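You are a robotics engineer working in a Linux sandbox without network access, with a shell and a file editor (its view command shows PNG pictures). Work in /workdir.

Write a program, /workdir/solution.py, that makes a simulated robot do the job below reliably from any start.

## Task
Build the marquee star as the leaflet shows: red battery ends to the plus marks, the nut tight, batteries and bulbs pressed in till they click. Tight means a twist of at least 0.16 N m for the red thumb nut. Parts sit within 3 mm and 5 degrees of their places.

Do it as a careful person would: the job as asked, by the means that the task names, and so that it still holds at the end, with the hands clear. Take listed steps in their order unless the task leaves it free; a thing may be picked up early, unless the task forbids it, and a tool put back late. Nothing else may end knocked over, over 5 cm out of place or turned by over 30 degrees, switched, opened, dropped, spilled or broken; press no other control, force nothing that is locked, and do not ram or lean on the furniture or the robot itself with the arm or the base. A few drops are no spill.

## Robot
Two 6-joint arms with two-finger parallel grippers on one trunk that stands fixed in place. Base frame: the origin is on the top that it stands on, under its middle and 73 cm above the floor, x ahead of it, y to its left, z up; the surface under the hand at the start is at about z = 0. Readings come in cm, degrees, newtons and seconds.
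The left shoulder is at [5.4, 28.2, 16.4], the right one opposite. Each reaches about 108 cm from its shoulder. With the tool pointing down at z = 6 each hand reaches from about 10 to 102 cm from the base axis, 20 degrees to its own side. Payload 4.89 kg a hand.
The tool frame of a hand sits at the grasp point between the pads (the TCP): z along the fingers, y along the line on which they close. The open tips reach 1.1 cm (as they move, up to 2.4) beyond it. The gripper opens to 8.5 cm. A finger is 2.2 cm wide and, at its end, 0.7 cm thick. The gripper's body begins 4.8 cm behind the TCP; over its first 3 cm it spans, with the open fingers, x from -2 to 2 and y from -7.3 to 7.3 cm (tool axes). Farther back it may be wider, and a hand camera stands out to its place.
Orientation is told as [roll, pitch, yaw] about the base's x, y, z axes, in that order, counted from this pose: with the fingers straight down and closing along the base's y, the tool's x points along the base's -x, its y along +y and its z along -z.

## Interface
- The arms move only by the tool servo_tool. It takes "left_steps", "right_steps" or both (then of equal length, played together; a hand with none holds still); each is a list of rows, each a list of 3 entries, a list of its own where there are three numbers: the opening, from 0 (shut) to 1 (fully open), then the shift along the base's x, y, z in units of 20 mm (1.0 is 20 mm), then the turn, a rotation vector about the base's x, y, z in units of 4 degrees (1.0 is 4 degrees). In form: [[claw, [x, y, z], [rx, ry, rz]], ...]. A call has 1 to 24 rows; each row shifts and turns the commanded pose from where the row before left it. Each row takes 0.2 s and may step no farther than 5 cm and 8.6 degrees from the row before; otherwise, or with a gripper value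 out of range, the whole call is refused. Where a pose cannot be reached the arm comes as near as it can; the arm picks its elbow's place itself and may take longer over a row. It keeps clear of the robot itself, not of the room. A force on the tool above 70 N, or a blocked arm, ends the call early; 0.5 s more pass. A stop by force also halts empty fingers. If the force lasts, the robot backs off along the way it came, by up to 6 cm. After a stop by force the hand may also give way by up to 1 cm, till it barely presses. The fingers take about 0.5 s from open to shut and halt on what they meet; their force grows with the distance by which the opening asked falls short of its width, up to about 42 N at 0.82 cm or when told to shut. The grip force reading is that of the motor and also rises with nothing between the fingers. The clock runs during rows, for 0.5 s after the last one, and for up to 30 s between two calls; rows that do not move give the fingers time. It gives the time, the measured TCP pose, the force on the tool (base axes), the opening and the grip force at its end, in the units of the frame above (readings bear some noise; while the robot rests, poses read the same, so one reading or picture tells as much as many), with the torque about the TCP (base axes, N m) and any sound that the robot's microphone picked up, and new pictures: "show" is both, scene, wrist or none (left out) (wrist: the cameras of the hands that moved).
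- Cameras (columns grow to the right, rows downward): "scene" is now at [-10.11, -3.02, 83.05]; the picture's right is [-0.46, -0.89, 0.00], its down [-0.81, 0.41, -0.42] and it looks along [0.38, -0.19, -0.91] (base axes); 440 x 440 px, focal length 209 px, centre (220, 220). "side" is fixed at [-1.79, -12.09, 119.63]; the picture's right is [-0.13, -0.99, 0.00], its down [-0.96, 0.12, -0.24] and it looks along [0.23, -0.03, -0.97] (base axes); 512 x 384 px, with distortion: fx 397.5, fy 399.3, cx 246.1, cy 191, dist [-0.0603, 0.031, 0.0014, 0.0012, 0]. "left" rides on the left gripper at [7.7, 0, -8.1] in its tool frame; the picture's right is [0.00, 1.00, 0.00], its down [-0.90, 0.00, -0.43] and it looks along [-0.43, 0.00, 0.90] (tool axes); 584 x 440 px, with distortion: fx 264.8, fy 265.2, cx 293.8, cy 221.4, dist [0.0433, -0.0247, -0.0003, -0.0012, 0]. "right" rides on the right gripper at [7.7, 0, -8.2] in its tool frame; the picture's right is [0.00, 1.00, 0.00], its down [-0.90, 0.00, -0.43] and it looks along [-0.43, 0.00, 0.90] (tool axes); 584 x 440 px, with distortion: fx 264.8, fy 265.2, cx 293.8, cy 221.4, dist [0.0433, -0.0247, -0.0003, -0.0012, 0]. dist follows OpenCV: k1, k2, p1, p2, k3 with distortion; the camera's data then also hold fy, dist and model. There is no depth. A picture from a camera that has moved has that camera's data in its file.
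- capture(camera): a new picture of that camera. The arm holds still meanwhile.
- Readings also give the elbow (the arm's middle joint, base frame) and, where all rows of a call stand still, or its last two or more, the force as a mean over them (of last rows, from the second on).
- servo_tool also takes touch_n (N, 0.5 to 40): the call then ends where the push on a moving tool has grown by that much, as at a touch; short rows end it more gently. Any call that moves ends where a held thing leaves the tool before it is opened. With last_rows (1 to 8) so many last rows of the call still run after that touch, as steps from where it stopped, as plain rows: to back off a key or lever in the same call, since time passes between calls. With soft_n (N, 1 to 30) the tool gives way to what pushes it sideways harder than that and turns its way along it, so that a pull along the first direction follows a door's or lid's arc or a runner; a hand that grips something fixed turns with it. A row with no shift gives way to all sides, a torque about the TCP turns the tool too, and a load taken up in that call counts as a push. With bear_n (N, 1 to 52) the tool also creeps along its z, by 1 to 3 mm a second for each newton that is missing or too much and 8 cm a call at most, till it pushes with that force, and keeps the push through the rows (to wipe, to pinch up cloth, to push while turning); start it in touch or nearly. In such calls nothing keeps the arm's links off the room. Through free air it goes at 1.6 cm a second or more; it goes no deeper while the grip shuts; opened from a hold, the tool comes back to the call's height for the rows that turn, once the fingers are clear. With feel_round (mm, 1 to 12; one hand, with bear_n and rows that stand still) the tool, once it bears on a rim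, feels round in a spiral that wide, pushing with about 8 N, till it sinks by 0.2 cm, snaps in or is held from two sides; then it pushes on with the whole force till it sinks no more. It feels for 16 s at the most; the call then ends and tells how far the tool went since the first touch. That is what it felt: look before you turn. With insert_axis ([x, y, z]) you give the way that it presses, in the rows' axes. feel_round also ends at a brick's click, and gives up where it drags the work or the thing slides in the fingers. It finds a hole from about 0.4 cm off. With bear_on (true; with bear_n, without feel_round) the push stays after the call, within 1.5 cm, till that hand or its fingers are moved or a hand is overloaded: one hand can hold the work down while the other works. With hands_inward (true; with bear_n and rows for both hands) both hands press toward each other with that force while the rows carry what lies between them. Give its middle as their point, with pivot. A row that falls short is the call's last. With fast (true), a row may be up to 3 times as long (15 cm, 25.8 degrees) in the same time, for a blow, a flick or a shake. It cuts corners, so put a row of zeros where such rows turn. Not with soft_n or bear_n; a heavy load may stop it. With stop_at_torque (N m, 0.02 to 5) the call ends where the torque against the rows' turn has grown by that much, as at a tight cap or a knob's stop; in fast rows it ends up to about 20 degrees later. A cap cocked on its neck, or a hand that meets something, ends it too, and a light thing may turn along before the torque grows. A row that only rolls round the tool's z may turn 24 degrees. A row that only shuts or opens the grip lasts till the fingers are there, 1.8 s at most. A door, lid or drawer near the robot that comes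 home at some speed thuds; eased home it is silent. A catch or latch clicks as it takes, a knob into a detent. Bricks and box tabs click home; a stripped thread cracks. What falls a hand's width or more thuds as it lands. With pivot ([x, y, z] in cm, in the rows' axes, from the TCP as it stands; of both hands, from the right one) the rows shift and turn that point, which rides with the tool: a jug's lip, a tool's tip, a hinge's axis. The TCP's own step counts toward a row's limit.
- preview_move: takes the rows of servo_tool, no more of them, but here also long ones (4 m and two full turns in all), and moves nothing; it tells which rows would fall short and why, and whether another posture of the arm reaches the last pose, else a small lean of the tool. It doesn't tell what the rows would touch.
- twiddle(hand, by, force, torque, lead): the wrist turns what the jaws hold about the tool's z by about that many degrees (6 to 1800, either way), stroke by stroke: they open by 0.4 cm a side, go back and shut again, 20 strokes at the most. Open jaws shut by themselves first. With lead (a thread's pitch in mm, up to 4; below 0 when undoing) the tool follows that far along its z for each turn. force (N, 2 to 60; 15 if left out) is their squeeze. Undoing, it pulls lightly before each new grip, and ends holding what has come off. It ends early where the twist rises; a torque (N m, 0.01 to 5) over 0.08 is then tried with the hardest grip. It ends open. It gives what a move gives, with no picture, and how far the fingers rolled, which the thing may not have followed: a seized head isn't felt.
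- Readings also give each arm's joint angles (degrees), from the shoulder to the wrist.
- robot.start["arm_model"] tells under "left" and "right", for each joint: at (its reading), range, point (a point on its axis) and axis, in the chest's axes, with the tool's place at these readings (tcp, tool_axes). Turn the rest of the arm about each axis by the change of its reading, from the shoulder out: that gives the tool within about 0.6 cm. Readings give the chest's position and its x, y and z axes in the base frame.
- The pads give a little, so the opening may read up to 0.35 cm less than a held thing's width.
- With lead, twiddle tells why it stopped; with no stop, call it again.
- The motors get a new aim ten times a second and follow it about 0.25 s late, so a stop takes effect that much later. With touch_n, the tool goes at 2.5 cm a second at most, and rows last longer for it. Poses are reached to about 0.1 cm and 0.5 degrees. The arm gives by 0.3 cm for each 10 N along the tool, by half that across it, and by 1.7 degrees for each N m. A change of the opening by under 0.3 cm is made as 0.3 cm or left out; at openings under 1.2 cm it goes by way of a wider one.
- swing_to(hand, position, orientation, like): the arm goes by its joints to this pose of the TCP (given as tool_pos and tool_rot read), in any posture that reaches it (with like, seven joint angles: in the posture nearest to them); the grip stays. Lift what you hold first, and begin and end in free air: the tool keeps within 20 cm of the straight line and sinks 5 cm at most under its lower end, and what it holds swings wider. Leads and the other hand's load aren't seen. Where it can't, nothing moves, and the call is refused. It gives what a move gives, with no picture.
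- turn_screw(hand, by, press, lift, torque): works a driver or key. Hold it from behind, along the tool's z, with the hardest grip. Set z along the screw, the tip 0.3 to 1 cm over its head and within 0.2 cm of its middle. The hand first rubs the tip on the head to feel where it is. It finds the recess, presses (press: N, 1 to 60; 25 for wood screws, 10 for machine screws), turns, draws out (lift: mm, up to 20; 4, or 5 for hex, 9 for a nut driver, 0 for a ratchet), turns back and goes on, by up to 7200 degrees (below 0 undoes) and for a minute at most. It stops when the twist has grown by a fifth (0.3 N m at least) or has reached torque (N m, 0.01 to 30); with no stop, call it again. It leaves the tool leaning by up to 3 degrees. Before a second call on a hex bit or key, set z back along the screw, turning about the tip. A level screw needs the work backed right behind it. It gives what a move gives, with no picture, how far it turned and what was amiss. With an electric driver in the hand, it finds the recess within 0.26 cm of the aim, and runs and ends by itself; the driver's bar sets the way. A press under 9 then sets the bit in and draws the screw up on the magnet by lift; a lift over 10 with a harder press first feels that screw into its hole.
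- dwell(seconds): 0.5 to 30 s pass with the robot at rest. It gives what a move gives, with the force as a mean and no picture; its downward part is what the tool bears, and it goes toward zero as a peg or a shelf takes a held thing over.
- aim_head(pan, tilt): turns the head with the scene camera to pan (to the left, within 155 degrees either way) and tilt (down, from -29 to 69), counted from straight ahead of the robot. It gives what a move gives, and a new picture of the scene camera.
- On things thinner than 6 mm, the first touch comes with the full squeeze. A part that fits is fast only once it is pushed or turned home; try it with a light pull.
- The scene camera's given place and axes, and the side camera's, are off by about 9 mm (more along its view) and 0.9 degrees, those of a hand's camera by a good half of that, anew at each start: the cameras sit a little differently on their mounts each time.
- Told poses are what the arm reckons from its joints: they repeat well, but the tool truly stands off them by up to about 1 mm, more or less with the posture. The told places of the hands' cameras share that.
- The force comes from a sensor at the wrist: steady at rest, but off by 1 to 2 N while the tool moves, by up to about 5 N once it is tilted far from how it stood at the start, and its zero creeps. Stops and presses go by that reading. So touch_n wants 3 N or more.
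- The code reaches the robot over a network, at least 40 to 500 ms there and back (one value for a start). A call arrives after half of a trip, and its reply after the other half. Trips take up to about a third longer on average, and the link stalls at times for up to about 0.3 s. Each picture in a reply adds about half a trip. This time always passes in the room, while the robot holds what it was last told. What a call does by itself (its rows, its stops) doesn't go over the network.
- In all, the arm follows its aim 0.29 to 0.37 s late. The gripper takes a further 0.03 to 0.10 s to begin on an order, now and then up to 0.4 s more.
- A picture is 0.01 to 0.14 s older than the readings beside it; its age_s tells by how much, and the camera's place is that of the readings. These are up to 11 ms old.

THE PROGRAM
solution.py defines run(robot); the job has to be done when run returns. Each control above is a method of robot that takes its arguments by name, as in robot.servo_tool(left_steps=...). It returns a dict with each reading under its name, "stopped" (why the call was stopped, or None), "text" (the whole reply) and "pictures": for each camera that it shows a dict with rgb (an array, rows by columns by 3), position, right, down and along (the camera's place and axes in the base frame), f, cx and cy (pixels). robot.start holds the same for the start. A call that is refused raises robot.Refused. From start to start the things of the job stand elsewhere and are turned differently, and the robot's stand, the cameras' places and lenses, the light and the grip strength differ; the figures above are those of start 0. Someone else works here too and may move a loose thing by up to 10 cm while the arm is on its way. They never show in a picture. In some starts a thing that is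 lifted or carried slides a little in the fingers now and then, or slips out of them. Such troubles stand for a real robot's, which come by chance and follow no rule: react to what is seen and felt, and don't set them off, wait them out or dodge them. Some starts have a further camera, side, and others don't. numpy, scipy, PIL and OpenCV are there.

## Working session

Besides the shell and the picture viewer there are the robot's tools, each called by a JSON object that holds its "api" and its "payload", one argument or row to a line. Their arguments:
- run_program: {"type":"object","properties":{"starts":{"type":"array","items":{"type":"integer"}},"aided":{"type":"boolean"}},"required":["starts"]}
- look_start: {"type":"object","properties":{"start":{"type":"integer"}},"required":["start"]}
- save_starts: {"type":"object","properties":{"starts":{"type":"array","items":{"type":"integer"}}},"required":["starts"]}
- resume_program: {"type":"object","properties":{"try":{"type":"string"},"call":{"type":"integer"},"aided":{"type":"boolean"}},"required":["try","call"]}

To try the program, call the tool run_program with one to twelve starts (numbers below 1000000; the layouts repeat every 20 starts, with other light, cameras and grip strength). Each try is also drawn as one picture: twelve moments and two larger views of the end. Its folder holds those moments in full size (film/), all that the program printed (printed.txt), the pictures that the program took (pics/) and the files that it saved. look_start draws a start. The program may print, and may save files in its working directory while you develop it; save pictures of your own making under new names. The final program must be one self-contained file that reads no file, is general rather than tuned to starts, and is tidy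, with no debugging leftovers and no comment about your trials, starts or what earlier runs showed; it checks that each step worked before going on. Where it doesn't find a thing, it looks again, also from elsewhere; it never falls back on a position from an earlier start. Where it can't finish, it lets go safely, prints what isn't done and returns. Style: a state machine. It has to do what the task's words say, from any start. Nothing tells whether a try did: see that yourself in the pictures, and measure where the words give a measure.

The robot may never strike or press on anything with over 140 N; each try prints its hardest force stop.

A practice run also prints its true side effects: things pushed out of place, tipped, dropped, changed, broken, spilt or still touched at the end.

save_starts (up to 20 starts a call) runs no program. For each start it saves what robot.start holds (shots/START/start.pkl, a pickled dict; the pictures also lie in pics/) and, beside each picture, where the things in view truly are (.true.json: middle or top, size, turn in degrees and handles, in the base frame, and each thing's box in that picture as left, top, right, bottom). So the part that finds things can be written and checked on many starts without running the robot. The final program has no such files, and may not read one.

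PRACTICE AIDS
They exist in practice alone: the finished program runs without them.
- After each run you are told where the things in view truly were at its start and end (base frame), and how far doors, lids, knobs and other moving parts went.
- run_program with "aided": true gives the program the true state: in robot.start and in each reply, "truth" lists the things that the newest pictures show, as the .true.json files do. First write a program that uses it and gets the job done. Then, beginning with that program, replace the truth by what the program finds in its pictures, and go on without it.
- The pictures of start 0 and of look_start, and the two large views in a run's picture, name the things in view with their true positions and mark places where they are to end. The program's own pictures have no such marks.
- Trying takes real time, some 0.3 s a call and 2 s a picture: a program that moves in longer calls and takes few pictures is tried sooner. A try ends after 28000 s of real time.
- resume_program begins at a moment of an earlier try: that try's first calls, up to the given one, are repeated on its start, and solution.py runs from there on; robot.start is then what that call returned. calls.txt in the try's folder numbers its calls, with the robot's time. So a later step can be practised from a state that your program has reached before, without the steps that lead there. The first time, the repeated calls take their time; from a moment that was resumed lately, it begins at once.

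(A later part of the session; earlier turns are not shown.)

```bash
cd /workdir; cat src/g_worker.py src/f_grasp.py
```

```text
# ---------------------------------------------------------------- an arm at the bench

def at_height(pose, least):
    return Pose(np.r_[pose.p[:2], max(pose.p[2], least)], pose.R)


class Worker:
    """Moves an arm about the bench without touching anything, and looks, takes and lays down."""

    def __init__(self, arm, bench):
        self.arm, self.bench, self.held, self.held_width = arm, bench, None, 0.0
        self.hub = vec(38, -12 * arm.inward, 30)
        self.bad_grasps = []

    def room(self, poses, opening=None, skip=None):
        return self.bench.clearance(self.arm, poses, self.arm.opening if opening is None else opening, skip)

    def awkwardness(self, pose):
        twist = abs(self.arm.twist(pose))
        return np.inf if twist > TWIST_LIMIT else 0.1 * (twist / 180) ** 2

    def route(self, stops):
        """A clear path to the first stop, from which the arm also reaches the others; else None."""
        arm, goal = self.arm, stops[0]
        hub = Pose(self.hub, attitude(lean_and_yaw(goal.R)[1]))
        near = alike(at_height(goal, 99), at_height(arm.aim, 99), 10, 15)
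        lowest = min(max(goal.p[2], arm.aim.p[2]), 13) if near else 13
        for detour, heights in (([], (lowest, 14, 19, 26)), ([hub], (11.5, 19, 34))):
            for height in heights:
                up, over = at_height(arm.aim, height), at_height(goal, height)
                crossing = arm.path(detour + [over], 2.0, up)
                if self.bench.clearance(arm, crossing, max(arm.opening, self.held_width), held=self.held).min() > 0.8:
                    path = arm.path([up, up] + detour + [over, over, goal], 2.5 if self.held_width else 4.0)
                    if arm.can_follow(path + arm.path(stops[1:], start=goal)):
                        return path
                    break
        return None

    def go_to_first(self, options, tries=30, picture=False):
        """Goes to the first of the options (stops, thing) that is in reach and returns its thing, else None."""
        failed = []
        for stops, thing in options:
            if any(alike(stops[0], pose, 1.5, 12) for pose in failed):
                continue
            path = self.route(stops)
            if path:
                self.arm.glide(path, picture)
                return thing
            failed.append(stops[0])
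            if len(failed) >= tries:
                break
        return None

    def look(self, place, distance, yaw, offsets=(0.0,), pitch=12):
        """Views of a place from about this yaw, one for each sideways offset; none if it is out of reach."""
        options = []
        for turn in (0, -30, 30, -60, 60, -90, 90, -135, 135, 180):
            pose = looking_at(place, distance, yaw + turn, pitch)
            stops = [shifted(pose, offset * pose.R[:, 1]) for offset in offsets]
            if max(map(self.awkwardness, stops)) < 1 and self.room(stops).min() > 1.0:
                options.append((stops, stops))
        stops = self.go_to_first(options, 5, picture=True)
        views = [self.arm.view()] if stops else []
        for stop in (stops or [])[1:]:
            self.arm.move(stop, picture=True)
            views.append(self.arm.view())
        return views

    def look_closely(self, place, yaw):
        self.arm.opening = min(self.arm.opening, 4.0)
        views = self.look(place, 19, yaw, (4.5, -4.5)) or self.look(place, 26, yaw, (5.5, -5.5), 0)
        if not views:
            raise OutOfReach("the camera cannot get over the place")
        return views

    def rank(self, part, grasps, least):
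        """The grasps with room enough round the fingers, the best first."""
        grasps = [grasp for grasp in grasps if self.awkwardness(grasp.pose) < 1
                  and not any(alike(grasp.pose, pose, 0.45, 9) for pose in self.bad_grasps)]
        rooms = [self.room([grasp.pose], grasp.width + 0.4, part)[0] for grasp in grasps]
        merits = [2 * min(room, 0.45) - grasp.cost - self.awkwardness(grasp.pose) for grasp, room in zip(grasps, rooms)]
        return [grasps[k] for k in np.argsort(merits)[::-1] if rooms[k] > least]

    def take(self, part, grasps):
        """Takes the part by the first of the grasps that is in reach; returns whether one was."""
        arm = self.arm
        arm.opening = min(max(arm.opening, 3.0), 5.5)
        grasp = self.go_to_first([([shifted(g.pose, 5 * UP), g.pose], g) for g in grasps])
        if grasp is None:
            return False
        spares = (1.4, 1.0, 0.7, 0.55, 0.4)
        arm.opening = grasp.width + next((spare for spare in spares
                                          if self.room([grasp.pose], grasp.width + spare, part)[0] > 0.28), spares[-1])
        self.bad_grasps.append(grasp.pose)
        arm.move(shifted(grasp.pose, 3.2 * UP))
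        if arm.feel(grasp.pose) and arm.pose.p[2] > grasp.pose.p[2] + 0.25:
            raise Trouble(f"the fingers met something above the {part.kind}")
        self.bench.loose = [other for other in self.bench.loose if other is not part]
        arm.grip(0.0)
        if abs(arm.width + 0.1 - grasp.width) > 0.35:
            raise Trouble(f"the fingers did not close on the {part.kind} as expected")
        self.bad_grasps.clear()
        self.held, self.held_width = part.in_hand(grasp.pose), grasp.width
        self.held.centre[1] *= grasp.width != WIDTHS[part.kind]
        arm.rise(5.5)
        self.check_hold()
        return True

    @property
    def holding(self):
        return self.held_width > 0 and self.arm.width > 0.4 * self.held_width

    def check_hold(self):
        if not self.holding:
            raise Trouble("the part slipped out of the fingers")

    def look_in_hand(self, view):
        """Measures anew how the part sits in the fingers."""
        self.check_hold()
        expected, closing = self.held.carried(view.tool), view.tool.R[:, 1]
        sight = unit(expected.centre - view.eye)

        def unlikely(kind, centres, axes):
            shift = centres - expected.centre
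            return ((shift @ closing) ** 2 + 0.02 * np.tanh(norm(shift) / 0.4) + 0.06 * np.tanh((shift @ sight / 0.5) ** 2)
                    + 0.01 * (angle_between(axes, expected.axis) / 3) ** 2)

        part = max((fit_part(expected, [view], shift, 0.05, unlikely, scoring=HELD_SCORES) for shift in (0.2, 0.6)),
                   key=lambda p: p.score - unlikely(p.kind, p.centre, p.axis))
        if part.score > 0.3:
            self.held = part.in_hand(view.tool)

    def let_go(self, spare=0.8, rise=4.0):
        self.arm.grip(self.arm.width + spare)
        self.held, self.held_width = None, 0.0
        self.arm.rise(rise)

    def clear_places(self):
        """Level places with nothing near them, the handiest first."""
        things, places = self.bench.obstacles(), []
        for x, y in product(np.arange(24, 54, 2.0), np.arange(-4, 40, 2.0)):
            rim = circle(vec(x, y, 0), 4.6, 8)
            place = vec(x, y, self.bench.ground(rim[0]))
            if all(self.bench.ground(point) == place[2] for point in rim):
                free = (norm(things[:, :3] - place) - things[:, 3]).min()
                if free > 4.0:
                    places.append((norm(place - vec(40, 16, 0)) - 5 * min(free, 7), place))
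        return [place for _, place in sorted(places, key=lambda entry: entry[0])]

    def layings(self):
        """Ways to lay the held part down at a clear place: best so that it is easy to take again, else anyhow."""
        held, width, places = self.held, self.held_width, self.clear_places()
        rise = 12 if held.kind in BULBS else 90 if held.kind in DISCS else 0
        for place, heading in product(places[:6], (-40, 10, -90, 60)):
            laid = Part(held.kind, place, direction(heading, rise))
            laid.centre = place + (BODIES[held.kind][:, 3] - laid.balls[:, 2] + place[2]).max() * UP
            if not self.rank(laid, fitting_grasps(laid), 0.3):
                continue
            R = attitude(heading if held.kind in DISCS else heading - bearing(FINGERS_DOWN @ held.axis))
            R = rotation(swing(R @ held.axis, laid.axis)) @ R
            poses = [Pose(laid.centre + lift * UP - R @ held.centre, R) for lift in np.arange(0, 1.5, 0.1)]
            pose = next((pose for pose in poses if self.room([pose], width + 0.8)[0] > 0.25), None)
            if pose and self.awkwardness(pose) < 1:
                yield [shifted(pose, 6.5 * UP), pose], (pose, laid)
        for place in places[::4]:
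            pose = Pose(place + (tip_reach(width) + 0.1) * UP, attitude(0))
            yield [shifted(pose, 9 * UP), pose], (pose, held.carried(pose))

    def lay_aside(self):
        found = self.go_to_first(self.layings())
        if found is None:
            raise Trouble(f"there was no clear place for the {self.held.kind}")
        pose, laid = found
        self.check_hold()
        self.arm.feel(shifted(pose, 0.03 * UP), 3.0)
        self.let_go()
        self.bench.loose.append(laid)


# ---------------------------------------------------------------- grasps

Grasp = namedtuple("Grasp", "pose width cost")


def grasp_at(point, R, width, aside, height, cost):
    """The grasp that has the point between the pads, aside from their middle and this far over the tips."""
    return Grasp(Pose(point - R @ vec(aside, 0, tip_reach(width) - height), R), width, cost)


def heading_and_rise(axis):
    return bearing(axis), 90 - angle_between(axis, UP)


def fitting_grasps(part):
    """Grasps from which the part can go straight to its place."""
    (heading, rise), width = heading_and_rise(part.axis), WIDTHS[part.kind]
    if part.kind in BULBS:
        for slant, turn in product((26, 30, 34), (0, -7, 7)):
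            if 20 < 90 - rise - slant < 53:
                yield grasp_at(part.centre, attitude(heading + turn, 90 - rise - slant), width, -0.4, 0.6,
                               abs(slant - 30) / 50 + abs(turn) / 70)
    elif part.kind == "battery":
        for way, end in product((1, -1), (1, -1)):
            pitch = 12 * end - rise
            yield grasp_at(part.at(1.7 * end), attitude(heading + 90 * (1 - way), way * pitch), width, 0, 0.35,
                           abs(pitch) / 100 + 0.2 * (way < 0))
    elif part.kind == "keeper":
        for turn, along in product((0, 180), (0, -1.7, 1.7)):
            raised = part.centre[2] > 1.5 and along == 0
            yield grasp_at(part.at(along), attitude(heading + turn), width, 0, 0.4 if raised else 0.12, abs(along) / 4)
    elif rise > 77:
        for yaw in range(0, 360, 10):
            yield grasp_at(part.centre, attitude(yaw), width, 0, 0.3, 0)


def shifting_grasps(part):
    """Grasps that will do for taking the part to a clear place."""
    (heading, rise), width = heading_and_rise(part.axis), WIDTHS[part.kind]
    if part.kind in BULBS:
        holds = [*product([0], [width], np.add.outer((0, 180), range(-40, 41, 10)).flat, (-0.8, -0.4, 0, 0.4, 0.8),
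                          (0.6, 0.2)),
                 *product([-2.1], [1.72], (0, 180), [0], [0.4]), *product((-2.85, -3.3, -3.9), [1.0], (0, 180), [0], [0.3]),
                 *product([-1.2], [4.7], (90, 270), (-0.6, 0, 0.6), [0.55])]
    elif part.kind in DISCS:
        holds = product([0], [width], range(0, 360, 10 if rise > 77 else 180), (-0.5, 0, 0.5), (0.3, 0))
    else:
        heights, length = ((0.45, 0.2), 5.0) if part.kind == "battery" else ([0.12], 5.8)
        holds = [*product((-2, -1, 0, 1, 2), [width], (0, 180), [0], heights),
                 *product([0], [length], (90, 270), (-0.7, -0.35, 0, 0.35, 0.7), heights[:1])]
    leans = np.vstack([0 * UP, circle(0 * UP, 18, 4 if part.kind in BULBS + ("battery",) else 0, heading)])
    for (along, width, turn, aside, height), lean in product(holds, leans):
        grasp = grasp_at(part.at(along), rotation(lean) @ attitude(heading + turn), width, aside, height,
                         norm(lean) / 120 + abs(aside) / 5 + abs(along) / 12 + 0.15 * (height < 0.25) + 0.3 * (width > 4.5))
        if part.kind not in BULBS or along or hand_gap(grasp.pose, width, part.balls) > -0.03:
            yield grasp


def seat_poses(held, goal):
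    """Tool poses that put the held part at the goal."""
    if goal.kind in BULBS + DISCS:
        upright = rotation(swing(FINGERS_DOWN @ held.axis, UP)) @ FINGERS_DOWN
        attitudes = [rotation(yaw * UP) @ upright for yaw in range(0, 360, 15)]
    else:
        attitudes = []
        for axis in [goal.axis] + [-goal.axis] * (goal.kind == "keeper"):
            R = attitude(bearing(axis) - bearing(FINGERS_DOWN @ held.axis))
            attitudes.append(rotation(swing(R @ held.axis, axis)) @ R)
    return [Pose(goal.centre - R @ held.centre, R) for R in attitudes]
```

```bash
cd /workdir; cat src/a_base.py src/b_arm.py src/i_job.py
```

```text
"""Builds the marquee star: batteries, keeper, face, rosette, nut, red bulbs, gold bulbs.

Lengths are in cm, angles in degrees, forces in newtons.
"""
from collections import namedtuple
from dataclasses import dataclass
from enum import Enum
from functools import cached_property
from itertools import product

import cv2
import numpy as np
from scipy.optimize import least_squares
from scipy.spatial.distance import cdist
from scipy.spatial.transform import Rotation

# ---------------------------------------------------------------- geometry

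EX, EY, UP = np.eye(3)
FINGERS_DOWN = np.diag([-1.0, 1.0, -1.0])
Pose = namedtuple("Pose", "p R")


class Trouble(Exception):
    """A step did not go as it should; the state machine decides what follows."""


class OutOfReach(Trouble):
    """This arm cannot get there; the other one may."""


def vec(*values):
    return np.array(values, float)


def norm(v):
    return np.linalg.norm(v, axis=-1)


def unit(v):
    return v / (norm(v)[..., None] + 1e-12)


def wrap(angle, period=360.0):
    return (angle + period / 2) % period - period / 2


def rotation(vector):
    return Rotation.from_rotvec(vector, degrees=True).as_matrix()


def rotation_vector(R):
    return Rotation.from_matrix(R).as_rotvec(degrees=True)


def angle_between(a, b):
    return np.degrees(np.arccos(np.clip(np.sum(unit(a) * unit(b), -1), -1, 1)))


def swing(a, b):
    """The smallest rotation vector that takes direction a to direction b."""
    return unit(np.cross(a, b)) * angle_between(a, b)


def bearing(v):
    return np.degrees(np.arctan2(v[1], v[0]))


def direction(yaw, rise=0.0):
    yaw, rise = np.broadcast_arrays(np.radians(yaw), np.radians(rise))
    return np.stack([np.cos(yaw) * np.cos(rise), np.sin(yaw) * np.cos(rise), np.sin(rise)], -1)


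def attitude(yaw, pitch=0.0):
    """Tool axes; a positive pitch leans the wrist toward the yaw and lifts the camera's side."""
    return rotation(yaw * UP) @ rotation(pitch * EY) @ FINGERS_DOWN


def lean_and_yaw(R):
    lean = swing(-UP, R[:, 2])
    return lean, bearing(rotation(-lean) @ -R[:, 0])


def shifted(pose, shift):
    return Pose(pose.p + shift, pose.R)


def alike(a, b, distance, angle):
    return norm(a.p - b.p) < distance and angle_between(a.R, b.R).max() < angle


def circle(centre, radius, count, start=0.0):
    return centre + radius * direction(start + np.linspace(0, 360, count, endpoint=False))


def line(a, b, step):
    return np.linspace(a, b, int(norm(np.subtract(b, a)) / step) + 2)


# ---------------------------------------------------------------- the kit

BOARD_TOP, TRAY_FLOOR, SOCKET_TOP, FACE_TOP, WALL_TOP, STUD_TOP = 0.9, 1.3, 3.3, 3.7, 3.9, 7.2
SOCKETS = np.vstack([circle(SOCKET_TOP * UP, r, 5) for r in (5.59, 9.385)])
POSTS = circle(SOCKET_TOP * UP, 5.5, 5, 36)
PLUS_MARKS = np.array([[2.08, -3.55, TRAY_FLOOR], [-2.08, -3.55, TRAY_FLOOR]])


def star_outline(tip, notch, z, step):
    corners = [r * direction(36.0 * k) + z * UP for k, r in zip(range(11), [tip, notch] * 6)]
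    return np.vstack([line(a, b, step)[:-1] for a, b in zip(corners, corners[1:])])


@dataclass
class Frame:
    """A place and a turn about the vertical."""
    origin: np.ndarray
    yaw: float

    def to_base(self, points):
        return self.origin + np.asarray(points, float) @ rotation(self.yaw * UP).T

    def from_base(self, points):
        return (np.asarray(points, float) - self.origin) @ rotation(self.yaw * UP)


# ---------------------------------------------------------------- the arms

FULL_OPENING = 8.53
CAMERA_AT = vec(7.7, 0.0, -8.1)
WRIST_LENGTH, WRIST_OFFSET, TWIST_LIMIT = 24.2, 13.4, 168.0


def tip_reach(width):
    """How far the fingertips stand beyond the TCP at this opening."""
    return float(np.interp(width, [0, 1.3, 2.5, 4.3, 6.5, 8.53], [2.41, 2.43, 2.41, 2.2, 1.8, 1.12]))


class Arm:
    """One arm with its gripper and hand camera. It keeps track of the pose last commanded."""

    def __init__(self, robot, side):
        self.robot, self.side = robot, side
        self.inward = 1.0 if side == "right" else -1.0
        self.foot = vec(*robot.start["arm_model"][side]["point"][0])
        self.reply = robot.start
        self.aim = self.pose
        self.aim_weight = 1
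        self.opening = FULL_OPENING
        self.mount = np.zeros(6)
        self.gains = np.ones(3)
        self.clicks = 0

    def send(self, control, **arguments):
        try:
            self.reply = getattr(self.robot, control)(**arguments)
        except self.robot.Refused as refusal:
            raise Trouble(f"the {self.side} arm refused a move: {refusal}") from refusal
        self.clicks += any(sound in self.reply["text"].partition("heard:")[2] for sound in ("snap", "click"))

    def reading(self, name):
        return np.array(self.reply[f"{self.side}_{name}"], float)

    @property
    def pose(self):
        turn = Rotation.from_euler("xyz", self.reading("tool_rot"), degrees=True).as_matrix()
        return Pose(self.reading("tool_pos"), turn @ FINGERS_DOWN)

    @property
    def width(self):
        return float(self.reading("grip_width"))

    @property
    def stopped(self):
        return self.reply["stopped"] is not None

    def wrist(self, pose):
        """The wrist's centre, the arm plane's normal and the axis of the last joint but one."""
        centre = pose.p - WRIST_LENGTH * pose.R[:, 2]
        out = (centre - self.foot)[:2]
        aside = np.degrees(np.arcsin(min(1.0, WRIST_OFFSET / norm(out))))
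        across = direction(bearing(out) - self.inward * aside + 90)
        return centre, across, unit(np.cross(pose.R[:, 2], across))

    def twist(self, pose):
        """The angle of the last joint."""
        axis = self.wrist(pose)[2]
        return np.degrees(np.arctan2(-axis @ pose.R[:, 1], -axis @ pose.R[:, 0]))

    def path(self, stops, step=4.0, start=None):
        """Poses a row apart through the stops, turning the way that the last joint allows."""
        poses, here = [], start or self.aim
        for there in stops:
            (lean0, yaw0), (lean1, yaw1) = lean_and_yaw(here.R), lean_and_yaw(there.R)
            expected = self.twist(there) - self.twist(here) + bearing(
                (self.wrist(there)[1] @ rotation(bearing(self.wrist(here)[1]) * UP)))
            spin = expected + wrap(yaw1 - yaw0 - expected)
            turning = np.hypot(spin, norm(lean1 - lean0)) + 0.25 * min(abs(spin), norm(lean1 - lean0))
            count = int(max(norm(there.p - here.p) / step, turning / 8.0)) + 1
            for t in np.arange(1, count + 1) / count:
                R = rotation(lean0 + t * (lean1 - lean0)) @ attitude(yaw0 + t * spin)
                poses.append(Pose(here.p + t * (there.p - here.p), R))
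            here = there
        return poses

    def rows(self, poses):
        claw = float(np.clip(self.opening / FULL_OPENING, 0, 1))
        return [[claw, ((b.p - a.p) / 2).tolist(), (rotation_vector(b.R @ a.R.T) / 4).tolist()]
                for a, b in zip([self.aim] + poses, poses)]

    def can_follow(self, poses):
        """Whether the arm reaches all these poses in turn without meeting the robot."""
        if max(abs(self.twist(pose)) for pose in poses) > max(TWIST_LIMIT, abs(self.twist(self.aim)) + 1):
            return False
        chosen = np.unique(np.linspace(0, len(poses) - 1, 24).round().astype(int))
        try:
            reply = self.robot.preview_move(**{self.side + "_steps": self.rows([poses[i] for i in chosen])})
        except self.robot.Refused:
            return False
        return "every row is in reach" in reply["text"]

    def follow(self, poses, picture=False, **options):
        """Runs along the poses; returns whether the last one was reached without a stop."""
        for first in range(0, len(poses), 24):
            part, before = poses[first:first + 24], self.aim
            show = "wrist" if picture and first + 24 >= len(poses) else "none"
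            self.send("servo_tool", **{self.side + "_steps": self.rows(part)}, show=show, **options)
            self.aim = part[-1]
            if "bear_n" in options or "soft_n" in options or "out of reach" in self.reply["text"]:
                self.lose_aim()
                return False
            if self.stopped:
                if "on the row's line" in self.reply["stopped"]:
                    way = unit(self.aim.p - before.p)
                    self.aim = Pose(before.p + way * ((self.pose.p - before.p) @ way), self.aim.R)
                    self.aim_weight = min(self.aim_weight, 2)
                else:
                    self.lose_aim()
                return False
        return True

    def lose_aim(self):
        self.aim, self.aim_weight = self.pose, 0

    def settle_aim(self):
        """In free air the measured pose tells where the commanded one lies."""
        share = 1.0 / (self.aim_weight + 1)
        self.aim_weight = min(self.aim_weight + 1, 9)
        turn = rotation(share * rotation_vector(self.pose.R @ self.aim.R.T))
        self.aim = Pose(self.aim.p + share * (self.pose.p - self.aim.p), turn @ self.aim.R)

    def glide(self, poses, picture=False):
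        """A move through free air that ends at rest."""
        if not self.follow(poses + poses[-1:], picture):
            reason = (self.reply["stopped"] or "out of reach").partition(";")[0].rpartition(": ")[2]
            raise Trouble(f"the {self.side} arm did not finish its move: {reason}")
        self.settle_aim()

    def move(self, *stops, step=4.0, picture=False):
        self.glide(self.path(stops, step), picture)

    def rise(self, height):
        """Goes straight up by this much, or as far as the arm reaches."""
        poses = self.path([shifted(self.aim, height * UP)], 1.0)
        if not self.follow(poses + poses[-1:]) and self.stopped:
            raise Trouble(f"the {self.side} arm was stopped as it rose")
        self.settle_aim()

    def feel(self, pose, force=4.0, step=0.25):
        """Goes straight toward the pose till it touches; returns whether it touched."""
        return not self.follow(self.path([pose], step), touch_n=force)

    def grip(self, opening):
        self.opening = opening
        self.follow([self.aim])

    def view(self):
        """The hand camera's picture from where the arm now rests."""
        pictures = self.reply.get("pictures", {})
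        if self.side not in pictures or self.reply is self.robot.start:
            pictures = self.robot.capture(camera=self.side)["pictures"]
        return View(pictures[self.side], self.mount, self.gains, self.pose, self.width)


def looking_at(target, distance, yaw, pitch):
    """The tool pose whose camera sees the target from this distance, clear of the fingers."""
    R = attitude(yaw, pitch)
    sight = R @ vec(-np.sin(np.radians(12)), 0, np.cos(np.radians(12)))
    return Pose(target - distance * sight - R @ CAMERA_AT, R)


# ---------------------------------------------------------------- the state machine

# Yaw, pitch, distance and sideways offset of the looks at the tray.
CALIBRATION_LOOKS = {"left": [(-90, 25, 24, 0), (-150, 5, 21, 0), (-60, -10, 24, 7), (10, 20, 24, 0), (-30, 12, 33, -12)],
                     "right": [(0, 25, 24, 0), (-70, 5, 21, 0), (40, -5, 24, 7), (100, 20, 24, 0), (0, 12, 33, -12)]}
# Places to look at for loose parts, in the tray's frame.
USUAL_PLACES = [(-12, 24), (1, 26), (14, 30), (24, 36), (14, 48), (1, 47), (-12, 45)]
STAR_PLACES = [(-12, 4), (-4, -8), (6, -6), (4, 8)]
OUTER_PLACES = [(-24, 26), (-24, 6), (-16, -16), (8, -20), (30, 18), (34, 40), (26, 58), (12, 64), (-2, 62)]
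RIGHT_PLACES = [(-14, -16), (0, -14), (10, -18), (22, -30), (10, -40), (-4, -38), (-14, -34)]
MOST_TROUBLES, MOST_SHIFTS = 8, 6


class State(Enum):
    FIND_TRAY, NEXT_STEP, LOCATE, SEARCH, TAKE, LAY_ASIDE, FIT, SECURE, CHECK, RECOVER, FINISH, END = range(12)


class Job:
    """Each state is the method of the same name and returns the next state."""

    def __init__(self, robot):
        self.arms = {side: Arm(robot, side) for side in ("left", "right")}
        self.workers, self.active, self.bench = {}, None, None
        self.steps, self.step = leaflet(), None
        self.trouble, self.last_seen = None, None
        self.searches = self.shifts = self.troubles = 0

    def run(self):
        state = State.FIND_TRAY
        while state is not State.END:
            try:
                state = getattr(self, state.name.lower())()
            except Trouble as trouble:
                print(f"{self.step.name if self.step else 'start'}: {trouble}")
                self.trouble, self.troubles = trouble, self.troubles + 1
                state = State.RECOVER if self.step and self.troubles <= MOST_TROUBLES else State.FINISH

    def park(self, side):
        arm = self.arms[side]
        if side in self.workers:
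            self.workers[side].go_to_first([([Pose(vec(38, -22 * arm.inward, 34), attitude(0))], True)])
        arm.move(at_height(arm.aim, 22), Pose(vec(38, -27 * arm.inward, 55), attitude(0)),
                 Pose(vec(38, -24 * arm.inward, 85), attitude(0, -70)))

    def use(self, side):
        """Gives the room over the bench to one arm."""
        arm = self.arms[side]
        if self.active != side:
            self.park("left" if side == "right" else "right")
            arm.move(Pose(vec(38, -27 * arm.inward, min(arm.aim.p[2], 55)), attitude(0)),
                     Pose(vec(38, -20 * arm.inward, 32), attitude(0)))
            self.active = side
            if side in self.workers:
                self.bench.track(self.workers[side].look(self.bench.star.to_base(SOCKET_TOP * UP), 24, 0))
        if self.bench and side not in self.workers:
            self.calibrate(side, self.bench.star)

    def calibrate(self, side, tray, views=()):
        """Learns how the hand's camera sits, how it tints, and where the tray stands for this arm."""
        arm, views = self.arms[side], list(views)
        worker = Worker(arm, Bench(tray))
        for yaw, pitch, distance, offset in CALIBRATION_LOOKS[side]:
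            views += worker.look(tray.to_base(2 * UP), distance, yaw, (offset,), pitch)
            arm.mount, tray, error = fit_camera(views, tray, arm.mount)
        if len(views) < 3 or error > 0.5:
            raise Trouble("the camera could not be calibrated on the tray")
        arm.gains = white_balance(views, tray)
        if self.bench:
            self.bench.star = tray
        else:
            self.bench = Bench(face_plus_marks(views, tray))
        self.workers[side] = Worker(arm, self.bench)
        print("CAL", side, len(views), arm.mount, tray, error)

    def survey(self, places, yaw, stray=None):
        worker = self.workers[self.active]
        worker.arm.opening = min(worker.arm.opening, 4.0)
        views = [view for x, y in places for view in worker.look(self.bench.tray.to_base(vec(x, y, 1)), 31, yaw)]
        self.bench.update(views, lambda place: True, stray)
        print("PARTS", sorted(p.kind[:3] for p in self.bench.loose))

    def assign(self, side):
        self.use(side)
        self.step.begin(self.workers[side])

    @property
    def missing(self):
        """Whether fewer parts of this step's kind are known than the steps to come need."""
        kind = self.step.kind
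        return kind != "face" and (sum(part.kind == kind for part in self.bench.loose)
                                   < sum(step.kind == kind for step in self.steps))

    def find_tray(self):
        self.use("left")
        arm = self.arms["left"]
        for x, y in ((42, -20), (40, -34), (40, 0), (30, -20)):
            path = arm.path([Pose(vec(x, y, 33), attitude(0, 12))])
            if arm.can_follow(path):
                arm.glide(path, picture=True)
                view = arm.view()
                tray, score = find_star(view, view.red, WALL_TOP, star_outline(13.3, 6.35, 0, 0.1))
                if score > 0.55:
                    self.calibrate("left", tray, [view])
                    self.survey(USUAL_PLACES, -20)
                    return State.NEXT_STEP
        raise Trouble("the tray was not found")

    def next_step(self):
        if not self.steps:
            return State.FINISH
        self.step, self.last_seen = self.steps[0], None
        self.searches = self.shifts = self.troubles = 0
        self.assign(self.step.side)
        return State.LOCATE

    def locate(self):
        if self.missing and self.searches < 2:
            return State.SEARCH
        found = self.step.locate()
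        if self.step.part:
            self.last_seen = self.step.part.centre
        return State.TAKE if found else State.SEARCH

    def search(self):
        """Looks for a missing part: first where it was last, then ever farther afield and from other sides."""
        self.searches += 1
        stage, kind = self.searches, self.step.kind
        if stage > 7:
            print(f"{self.step.name}: no {kind} was found")
            return State.FINISH
        self.assign("right" if stage == 5 or kind == "face" else "left")
        if kind == "face":
            return State.LOCATE
        if stage == 1 and self.last_seen is not None:
            x, y, _ = self.bench.tray.from_base(self.last_seen)
            self.survey([(x - 6, y + 5), (x, y - 5), (x + 6, y + 5)], -20, kind)
        else:
            places = {3: OUTER_PLACES, 5: RIGHT_PLACES, 6: OUTER_PLACES}.get(stage, USUAL_PLACES + STAR_PLACES)
            self.survey(places, (-20, -20, -20, -80, 20, -80, 40)[stage - 1], kind)
        return State.LOCATE

    def take(self):
        self.searches = min(self.searches, 2 * self.missing)
        return State.FIT if self.step.take() else State.LAY_ASIDE

    def lay_aside(self):
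        self.step.lay_aside()
        self.shifts += 1
        if self.shifts > MOST_SHIFTS:
            return State.FINISH
        return State.RECOVER if isinstance(self.trouble, OutOfReach) else State.LOCATE

    def fit(self):
        self.step.fit()
        return State.SECURE

    def secure(self):
        self.step.secure()
        return State.CHECK

    def check(self):
        self.step.check()
        self.steps.pop(0)
        return State.NEXT_STEP

    def recover(self):
        """Frees the hand and finds out how far the step has come."""
        step, worker = self.step, self.workers[self.active]
        if worker.holding:
            worker.arm.rise(max(11.5 - worker.arm.aim.p[2], 0.5))
            return State.LAY_ASIDE
        if worker.held_width:
            self.last_seen, self.searches = worker.arm.pose.p, 0
        worker.let_go(0.8, max(11.5 - worker.arm.aim.p[2], 0.5))
        other = "left" if self.active == "right" else "right"
        self.assign(other if isinstance(self.trouble, OutOfReach) else self.active)
        self.trouble = None
        return State.SECURE if step.near_goal() else State.LOCATE

    def finish(self):
        """Lays down what is held, takes the hand away and tells what is not done."""
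        worker = self.workers.get(self.active)
        try:
            if worker and worker.holding:
                self.step.lay_aside()
            elif worker and worker.arm.aim.p[2] < 11:
                worker.let_go(0.8, 11.5 - worker.arm.aim.p[2])
            self.park(self.active or "left")
        except Trouble as trouble:
            print(f"while clearing the hand: {trouble}")
        print("Not done: " + ", ".join(step.name for step in self.steps) if self.steps else "The star is built.")
        return State.END


def run(robot):
    Job(robot).run()
```

```bash
cd /workdir; cat src/c_view.py src/d_parts.py
```

```text
# ---------------------------------------------------------------- pictures

FINGER_ROW = 252


def ramp(values, low, high):
    return np.clip((values - low) / (high - low), 0, 1)


class View:
    """A picture with its camera, corrected by the camera's error on its mount."""

    def __init__(self, picture, mount, gains, tool, width):
        self.rgb = picture["rgb"].astype(np.float32) * gains.astype(np.float32)
        u, _, vt = np.linalg.svd(np.array([picture["right"], picture["down"], picture["along"]], float).T)
        self.told = Pose(vec(*picture["position"]), u @ vt)
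        self.focal = vec(picture["f"], picture.get("fy", picture["f"]))
        self.middle = vec(picture["cx"], picture["cy"])
        self.dist = vec(*picture.get("dist", np.zeros(5)))
        self.tool, self.width = tool, width
        self.remount(mount)

    def remount(self, mount):
        self.eye = self.told.p + self.told.R @ mount[:3]
        self.axes = self.told.R @ rotation(mount[3:6])

    def project(self, points):
        d = (points - self.eye) @ self.axes
        depth = np.maximum(d[..., 2], 1e-3)
        x, y = np.clip(d[..., 0] / depth, -1.6, 1.6), np.clip(d[..., 1] / depth, -1.2, 1.2)
        k1, k2, p1, p2, k3 = self.dist
        r2 = x * x + y * y
        k = 1 + r2 * (k1 + r2 * (k2 + r2 * k3))
        return self.middle + self.focal * np.stack([x * k + 2 * p1 * x * y + p2 * (r2 + 2 * x * x),
                                                    y * k + 2 * p2 * x * y + p1 * (r2 + 2 * y * y)], -1)

    def at_height(self, point, z):
        """Where the line of sight through a point passes the height z."""
        ray = point - self.eye
        return self.eye + ray * (z - self.eye[2]) / ray[2]

    def sample(self, image, pixels):
        grid = pixels.reshape(-1, pixels.shape[-2], 2).astype(np.float32)
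        values = cv2.remap(image, grid, None, cv2.INTER_LINEAR)
        return values.reshape(pixels.shape[:-1] + image.shape[2:])

    def from_above(self, image, centre, half, cell):
        """The image laid on the level plane through centre; rows run along x, columns along y."""
        steps = np.arange(-round(half / cell), round(half / cell) + 1) * cell
        return self.sample(image, self.project(centre + steps[:, None, None] * EX + steps[None, :, None] * EY))

    @cached_property
    def smooth(self):
        return cv2.GaussianBlur(self.rgb, (0, 0), 0.7)

    @cached_property
    def white(self):
        return self.rgb.min(2)

    @cached_property
    def red(self):
        r, g, b = np.moveaxis(self.smooth, 2, 0)
        return ramp((r - 2 * np.maximum(g, b) + b) / (r + 8), 0.1, 0.45)

    @cached_property
    def gold(self):
        r, g, b = np.moveaxis(self.smooth, 2, 0)
        return ramp((r - b) / (r + 4), 0.42, 0.64) * ramp(g / (r + 4), 0.5, 0.64)

    @cached_property
    def teal(self):
        r, g, b = np.moveaxis(self.smooth, 2, 0)
        return ramp((np.minimum(g, b) - r) / (g + 8), 0.08, 0.4)

    @cached_property
    def tones(self):
        """Logarithms of the colours: their differences do not depend on the light."""
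        return np.log(cv2.GaussianBlur(self.rgb, (0, 0), 0.6) + 12)

    @cached_property
    def pale(self):
        return self.tones.min(2)

    @cached_property
    def bright(self):
        return self.tones.max(2)

    @cached_property
    def tint(self):
        return self.bright - self.pale

    @cached_property
    def ink(self):
        return np.minimum(self.tint, 0.8)

    @cached_property
    def beige(self):
        r, g, b = np.moveaxis(self.smooth, 2, 0)
        return ramp((r - b) / (r + 4), 0.02, 0.2) * ramp((r - b) / (r + 4), 0.5, 0.36)

    @cached_property
    def glitter(self):
        speckle = self.bright - cv2.medianBlur(self.bright, 5)
        return ramp(cv2.GaussianBlur(np.minimum(np.abs(speckle), 0.1) * self.beige, (0, 0), 1.5), 0.015, 0.05)

    @cached_property
    def dark(self):
        return ramp(cv2.blur(self.bright, (61, 61)) - self.bright, 0.25, 0.55) * (1 - self.beige)

    def ray(self, pixel):
        matrix = np.array([[self.focal[0], 0, self.middle[0]], [0, self.focal[1], self.middle[1]], [0, 0, 1]])
        return self.axes @ np.r_[cv2.undistortPoints(vec([pixel]), matrix, self.dist).ravel(), 1]

    def spots(self, image, size, z):
        """The places at height z where the image has a blob of about this size."""
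        blur = 0.5 * size * self.focal[0] / (self.eye[2] - z)
        level = cv2.GaussianBlur(image, (0, 0), blur)
        peaks = (level > 0.42) & (level >= cv2.dilate(level, np.ones((int(2 * blur) * 2 + 1,) * 2)))
        _, _, _, pixels = cv2.connectedComponentsWithStats(peaks[:FINGER_ROW].astype(np.uint8))
        return [self.at_height(self.eye + self.ray(pixel), z) for pixel in pixels[1:]]

    def sees(self, points, margin=0.0):
        """Whether the points, with this much room around them, lie in the picture above the fingers."""
        u, v = np.moveaxis(self.project(points), -1, 0)
        room = margin * self.focal[0] / norm(points - self.eye)
        return (u > room) & (u < self.rgb.shape[1] - room) & (v > room) & (v < FINGER_ROW - room)


def best_match(scores):
    """The peak of a square score map, as an offset from its middle in cells, and its height."""
    i, j = np.unravel_index(scores.argmax(), scores.shape)
    if not (0 < i < len(scores) - 1 and 0 < j < len(scores) - 1):
        return np.zeros(3), 0.0
    offset = [(a - c) / (2 * (a - 2 * b + c) - 1e-9) for a, b, c in (scores[i - 1:i + 2, j], scores[i, j - 1:j + 2])]
    return vec(i + offset[0], j + offset[1], 0) - (len(scores) - 1) / 2 * (EX + EY), scores[i, j]


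def find_ring(view, image, centre, search, radii=(0.57, 0.87), cell=0.04):
    """The pixel at the middle of a bright level ring near centre, or None."""
    size = round((radii[1] + 0.15) / cell)
    steps = np.arange(-size, size + 1) * cell
    r = np.hypot(steps[:, None], steps[None, :])
    ring = cv2.GaussianBlur(((r > radii[0]) & (r < radii[1])).astype(np.float32), (0, 0), 1.2)
    patch = view.from_above(image, centre, size * cell + search, cell)
    scores = cv2.matchTemplate(patch, ring, cv2.TM_CCOEFF_NORMED, mask=(r < size * cell).astype(np.float32))
    offset, score = best_match(np.nan_to_num(scores, nan=0.0, posinf=0.0, neginf=0.0))
    return view.project(centre + cell * offset) if score > 0.68 else None


def find_star(view, image, z, outline, cell=0.25):
    """The frame in which a star's outline best fits the image, and the score of that fit."""
    centre = view.at_height(view.eye + view.axes @ vec(0, -0.2, 1), z)
    plan = cv2.GaussianBlur(view.from_above(image, centre, 45, cell), (0, 0), 1.2)
    plan += np.random.default_rng(0).normal(0, 0.02, plan.shape).astype(np.float32)
    size, found = round(16 / cell), []
    for yaw in np.arange(-36.0, 36.0, 2.0):
        drawn = np.zeros((2 * size + 1, 2 * size + 1), np.float32)
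        rows, columns = (Frame(np.zeros(3), yaw).to_base(outline)[:, :2] / cell + size).round().astype(int).T
        drawn[rows, columns] = 1
        offset, score = best_match(cv2.matchTemplate(plan, cv2.GaussianBlur(drawn, (0, 0), 1.8), cv2.TM_CCOEFF_NORMED))
        found.append((score, yaw, centre + cell * offset))
    score, yaw, place = max(found, key=lambda f: f[0])
    return Frame(place * (EX + EY), yaw), score


def fit_camera(views, tray, mount):
    """Fits the camera's error on its mount and the tray's frame to the rims of the sockets."""
    def misfit(q):
        sockets = Frame(q[6:9], q[9]).to_base(SOCKETS)
        for view in views:
            view.remount(q[:6])
        return np.concatenate([view.project(sockets[k]) - pixel for view, k, pixel in rims]
                              + [q[:3] / 2.0, q[3:6] / 2.0, q[8:9] / 0.08])

    q = np.r_[mount, tray.origin, tray.yaw]
    for search in (1.7, 0.5):
        sockets = Frame(q[6:9], q[9]).to_base(SOCKETS)
        rims = [(view, k, find_ring(view, view.white, sockets[k], search))
                for view in views for k in range(len(sockets))]
        rims = [rim for rim in rims if rim[2] is not None]
        if len(rims) < 4 * len(views):
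            raise Trouble("too few sockets of the tray were seen")
        q = least_squares(misfit, q, loss="cauchy", f_scale=1.0, x_scale=[1, 1, 1, 3, 3, 3, 1, 1, 1, 3]).x
    return q[:6], Frame(q[6:9], q[9]), np.median(np.abs(misfit(q)))


def face_plus_marks(views, tray):
    """The tray's frame turned by fifths so that the plus marks lie where the kit has them."""
    def redness(frame):
        marks = frame.to_base(PLUS_MARKS)[:, None] + circle(np.zeros(3), 0.12, 6)
        return np.mean([view.sample(view.red, view.project(marks)).mean(1) for view in views], 0).min()

    best = max((Frame(tray.origin, wrap(tray.yaw + 72 * k)) for k in range(5)), key=redness)
    if redness(best) < 0.2:
        raise Trouble("the plus marks were not seen")
    return best


def white_balance(views, tray):
    """Gains for red, green and blue that make the rims of the sockets neutral."""
    rims = tray.to_base(SOCKETS[:5])[:, None] + circle(np.zeros(3), 0.72, 12)
    colours = np.vstack([view.sample(view.smooth, view.project(rims)).reshape(-1, 3) for view in views])
    bright = colours[(colours.min(1) > np.median(colours.min(1))) & (colours.max(1) < 250)]
    return np.median(bright.mean(1, keepdims=True) / bright, 0) if len(bright) > 20 else np.ones(3)


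# ---------------------------------------------------------------- the parts and how they look

GLOBE, COLLAR, STEM_END = 1.15, 1.65, 3.55
BULBS, DISCS = ("red bulb", "gold bulb"), ("rosette", "nut")
WIDTHS = {"red bulb": 2.3, "gold bulb": 2.3, "battery": 1.4, "keeper": 1.8, "rosette": 4.2, "nut": 2.5, "face": 2.8}


def balls(points, radius):
    return np.c_[np.reshape(points, (-1, 3)), np.broadcast_to(radius, np.size(points) // 3)]


# Each kind as a cluster of balls: across the axis (level), across it again, along it, radius.
BULB_BODY = balls(np.outer([0, -1.35, -2.1, -2.6, -3.1], UP), [GLOBE, 0.82, 0.5, 0.5, 0.5])
BODIES = {"red bulb": BULB_BODY, "gold bulb": BULB_BODY,
          "battery": balls(np.outer(np.linspace(-1.85, 1.85, 7), UP), 0.7),
          "keeper": balls([(x, 0, z) for x in (-0.68, 0, 0.68) for z in np.linspace(-2.68, 2.68, 11)], 0.22),
          "rosette": balls(np.vstack([circle(0 * UP, 1.65, 14), circle(0 * UP, 0.8, 5)]), 0.45),
          "nut": balls([circle(z * UP, r, 10) for z, r in ((-0.3, 0.55), (0.0, 0.9), (0.3, 0.9))], 0.35)}


def body(kind, centre, axis):
    """The centres of a kind's balls for many poses at once."""
    level = unit(np.cross(UP, axis) + 1e-6 * EY)
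    return centre[..., None, :] + BODIES[kind][:, :3] @ np.stack([level, np.cross(axis, level), axis], -2)


@dataclass(eq=False)
class Part:
    """A bulb's centre is that of its globe and its axis runs from the stem to the globe.

    A battery's axis points to its red end, a keeper's along its length, a disc's along its hole.
    """
    kind: str
    centre: np.ndarray
    axis: np.ndarray
    score: float = 0.0

    def at(self, along):
        return self.centre + np.multiply.outer(along, self.axis)

    @property
    def balls(self):
        return balls(body(self.kind, self.centre, self.axis), BODIES[self.kind][:, 3])

    def in_hand(self, tool):
        return Part(self.kind, (self.centre - tool.p) @ tool.R, self.axis @ tool.R, self.score)

    def carried(self, tool):
        return Part(self.kind, tool.p + tool.R @ self.centre, tool.R @ self.axis, self.score)


class Edges:
    """Contrasts across the edges that a round part would show in a view, for many poses at once."""

    def __init__(self, view, centre, axis, blur):
        self.view, self.centre, self.axis = view, centre[:, None], axis[:, None]
        self.sight = unit(view.eye - self.centre)
        self.side = unit(np.cross(self.axis, self.sight) + 1e-6)
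        self.front = np.cross(self.side, self.axis)
        self.facing = np.sign(np.sum(self.axis * self.sight, -1, keepdims=True))
        self.gap = blur + 1.1 * norm(view.eye - centre.mean(0)) / view.focal[0]

    def across(self, image, points, outward):
        inner, outer = self.view.sample(image, self.view.project(points + np.multiply.outer([-self.gap, self.gap], outward)))
        return inner - outer

    def radial(self, angles, front=None):
        angles = np.radians(angles)[:, None]
        return np.cos(angles) * (self.front if front is None else front) + np.sin(angles) * self.side

    def ball(self, image, radius, along=0.0, arc=(-140, 140, 24)):
        """An arc of a ball's outline; its angles count from the side to which the axis points."""
        outward = self.radial(np.linspace(*arc), np.cross(self.sight, self.side))
        return self.across(image, self.centre + along * self.axis + radius * outward, outward)

    def sides(self, image, start, end, radius, count):
        along = np.repeat(np.linspace(start, end, count), 2)[:, None]
        outward = self.radial(np.tile([-90, 90], count))
        return self.across(image, self.centre + along * self.axis + radius * outward, outward)

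    def seam(self, image, along, radius, way):
        """The near half of a circle round the axis, crossed along the axis."""
        points = self.centre + along * self.axis + radius * self.radial(np.linspace(-60, 60, 7))
        return self.across(image, points, way * self.axis + 0 * points)

    def end(self, image, along, radius, way, count=7):
        """The half of an end's rim that belongs to the outline."""
        outward = -way * self.facing * self.radial(np.linspace(-75, 75, count))
        return self.across(image, self.centre + along * self.axis + radius * outward, 0.8 * (outward + way * self.axis))

    def mean(self, image, offsets):
        return self.view.sample(image, self.view.project(self.centre + offsets)).mean(1)

    def on_ball(self, image, radius):
        return self.mean(image, radius * self.radial(np.linspace(-135, 135, 10), np.cross(self.sight, self.side)))

    def on_band(self, image, along, radius):
        return self.mean(image, along * self.axis + radius * self.radial(np.linspace(-50, 50, 6)))

    def on_end(self, image, along, radius):
        return self.mean(image, self.facing * along * self.axis + radius * self.radial(np.arange(0, 360, 30)))

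    def ring(self, image, along, radius):
        outward = self.radial(np.arange(0, 360, 30))
        return self.across(image, self.centre + self.facing * along * self.axis + radius * outward, outward)


def lighter(contrast, scale=0.4):
    return np.tanh(contrast / scale).mean(1)


def differing(contrast):
    return np.tanh(np.abs(contrast).max(2) / 0.3).mean(1)


def bulb_score(e, colour, radius):
    pale, tones = e.view.pale, e.view.tones
    collar = (lighter(e.seam(pale, -1.09, 0.86, 1), 0.6) + lighter(e.seam(pale, -1.59, 0.86, -1), 0.6)
              + lighter(e.sides(pale, -1.2, -1.5, 0.86, 3))) / 3
    flanks, tip = e.sides(tones, -2.0, -3.25, 0.485, 7), e.end(tones, -3.58, 0.38, -1)
    stem = 0.4 * differing(flanks) + 0.35 * lighter(flanks[..., 2]) + 0.25 * differing(tip)
    neutral = ramp(e.on_band(e.view.tint, -1.36, 0.86), 0.45, 0.15)
    return (0.5 * e.ball(colour, radius).mean(1) + neutral * (0.27 * collar + 0.23 * stem)) * ramp(e.on_ball(colour, 0.8), -0.2, 0.8)


def held_bulb_score(e):
    """Between the fingers a bulb is in shade and its stem may be lighter or darker than what lies behind."""
    def sharp(contrast, scale):
        size = np.abs(contrast).max(2)
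        return (size / (size + scale)).mean(1)

    tones = e.view.tones
    return (0.25 * sharp(e.ball(tones, 1.115, 0, (-50, 50, 11)), 0.6) + 0.15 * lighter(e.seam(e.view.pale, -1.06, 0.84, 1), 1.3)
            + 0.1 * sharp(e.sides(tones, -1.2, -1.4, 0.84, 3), 0.4) + 0.1 * sharp(e.seam(tones, -1.5, 0.84, -1), 0.2)
            + 0.2 * sharp(e.sides(tones, -2.0, -3.1, 0.485, 7), 0.25)
            + 0.15 * sharp(e.ball(tones, 0.485, -3.22, (120, 240, 9)), 0.15))


def battery_score(e):
    red, teal = e.view.red, e.view.teal
    return (0.35 * e.sides(teal, -2.25, 0.8, 0.7, 10).mean(1) + 0.25 * e.sides(red, 1.2, 2.25, 0.7, 4).mean(1)
            + 0.1 * e.seam(red, 1.0, 0.7, -1).mean(1) + 0.1 * e.seam(teal, 1.0, 0.7, 1).mean(1)
            + 0.1 * e.seam(red, 2.4, 0.7, 1).mean(1) + 0.1 * e.seam(teal, -2.4, 0.7, -1).mean(1))


def nut_score(e):
    outline = sum(e.end(e.view.red, along, 1.23, way, 12).mean(1) for along, way in ((0.65, 1), (-0.3, -1))) / 2
    hole = -lighter(e.ring(e.view.bright, 0.65, 0.28), 0.6)
    return (0.6 * outline + 0.4 * hole) * ramp(e.on_end(e.view.red, 0.65, 0.75), -0.2, 0.8)


def rosette_score(e):
    outline = sum(e.end(e.view.glitter, 0.3 * way, 2.12, way, 12).mean(1) for way in (1, -1))
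    hole = -lighter(e.ring(e.view.bright, 0.45, 0.335), 0.6)
    return (0.5 * outline + 0.5 * hole) * ramp(e.on_end(e.view.beige, 0.45, 1.2), -0.2, 0.7)


def keeper_score(e):
    level = unit(np.cross(UP, e.axis))
    top = e.centre + 0.2 * np.cross(e.axis, level)
    along, across = np.linspace(-2.6, 2.6, 9)[:, None] * e.axis, np.linspace(-0.7, 0.7, 5)[:, None] * level
    rims = [(top + along + 0.9 * way * level, way * level) for way in (1, -1)]
    rims += [(top + across + 2.9 * way * e.axis, way * e.axis) for way in (1, -1)]
    outline = [-lighter(e.across(e.view.bright, points, outward + 0 * points)) for points, outward in rims]
    outward = np.concatenate([np.cos(a) * level + np.sin(a) * e.axis for a in np.arange(12) * np.pi / 6], 1)
    return 0.2 * sum(outline) + 0.2 * lighter(e.across(e.view.bright, top + 0.48 * outward, outward))


SCORES = {"red bulb": lambda e: bulb_score(e, e.view.red, 1.115),
          "gold bulb": lambda e: bulb_score(e, e.view.gold, 1.095),
          "battery": battery_score, "keeper": keeper_score, "nut": nut_score, "rosette": rosette_score}
HELD_SCORES = {**SCORES, "red bulb": held_bulb_score, "gold bulb": held_bulb_score}
LEAST_SCORE = {"red bulb": 0.53, "gold bulb": 0.34, "battery": 0.48, "keeper": 0.46, "nut": 0.64, "rosette": 0.56}
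SIGNS = [("teal", 0.9, ["battery"]), ("gold", 1.15, ["gold bulb"]), ("red", 1.15, ["red bulb", "nut"]),
         ("glitter", 2.0, ["rosette"]), ("dark", 1.3, ["keeper"])]


def fit_part(guess, views, shift, turn, cost, rounds=18, scoring=SCORES):
    """The pose near the guess whose edges best match the views, found by an evolving population.

    cost(kind, centres, axes) weighs against poses that are unlikely for other reasons.
    """
    random = np.random.default_rng(0)
    centre, axis = np.tile(guess.centre, (12, 1)), np.tile(guess.axis, (12, 1))
    for k in range(rounds):
        spread, count = 0.76 ** k, 100 if k == 0 else 14
        steps = random.normal(size=(2, 12 * count, 3)) * random.uniform(0.2, 1.2, (2, 12 * count, 1)) * spread
        steps[:, :12] = 0
        centre = np.tile(centre, (count, 1)) + shift * steps[0]
        axis = unit(np.tile(axis, (count, 1)) + turn * steps[1])
        scores = np.mean([scoring[guess.kind](Edges(view, centre, axis, 0.5 * shift * spread ** 1.5))
                          for view in views], 0)
        best = np.argsort(-scores + cost(guess.kind, centre, axis))[:12]
        centre, axis = centre[best], axis[best]
    return Part(guess.kind, centre[0], axis[0], scores[best[0]])
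```

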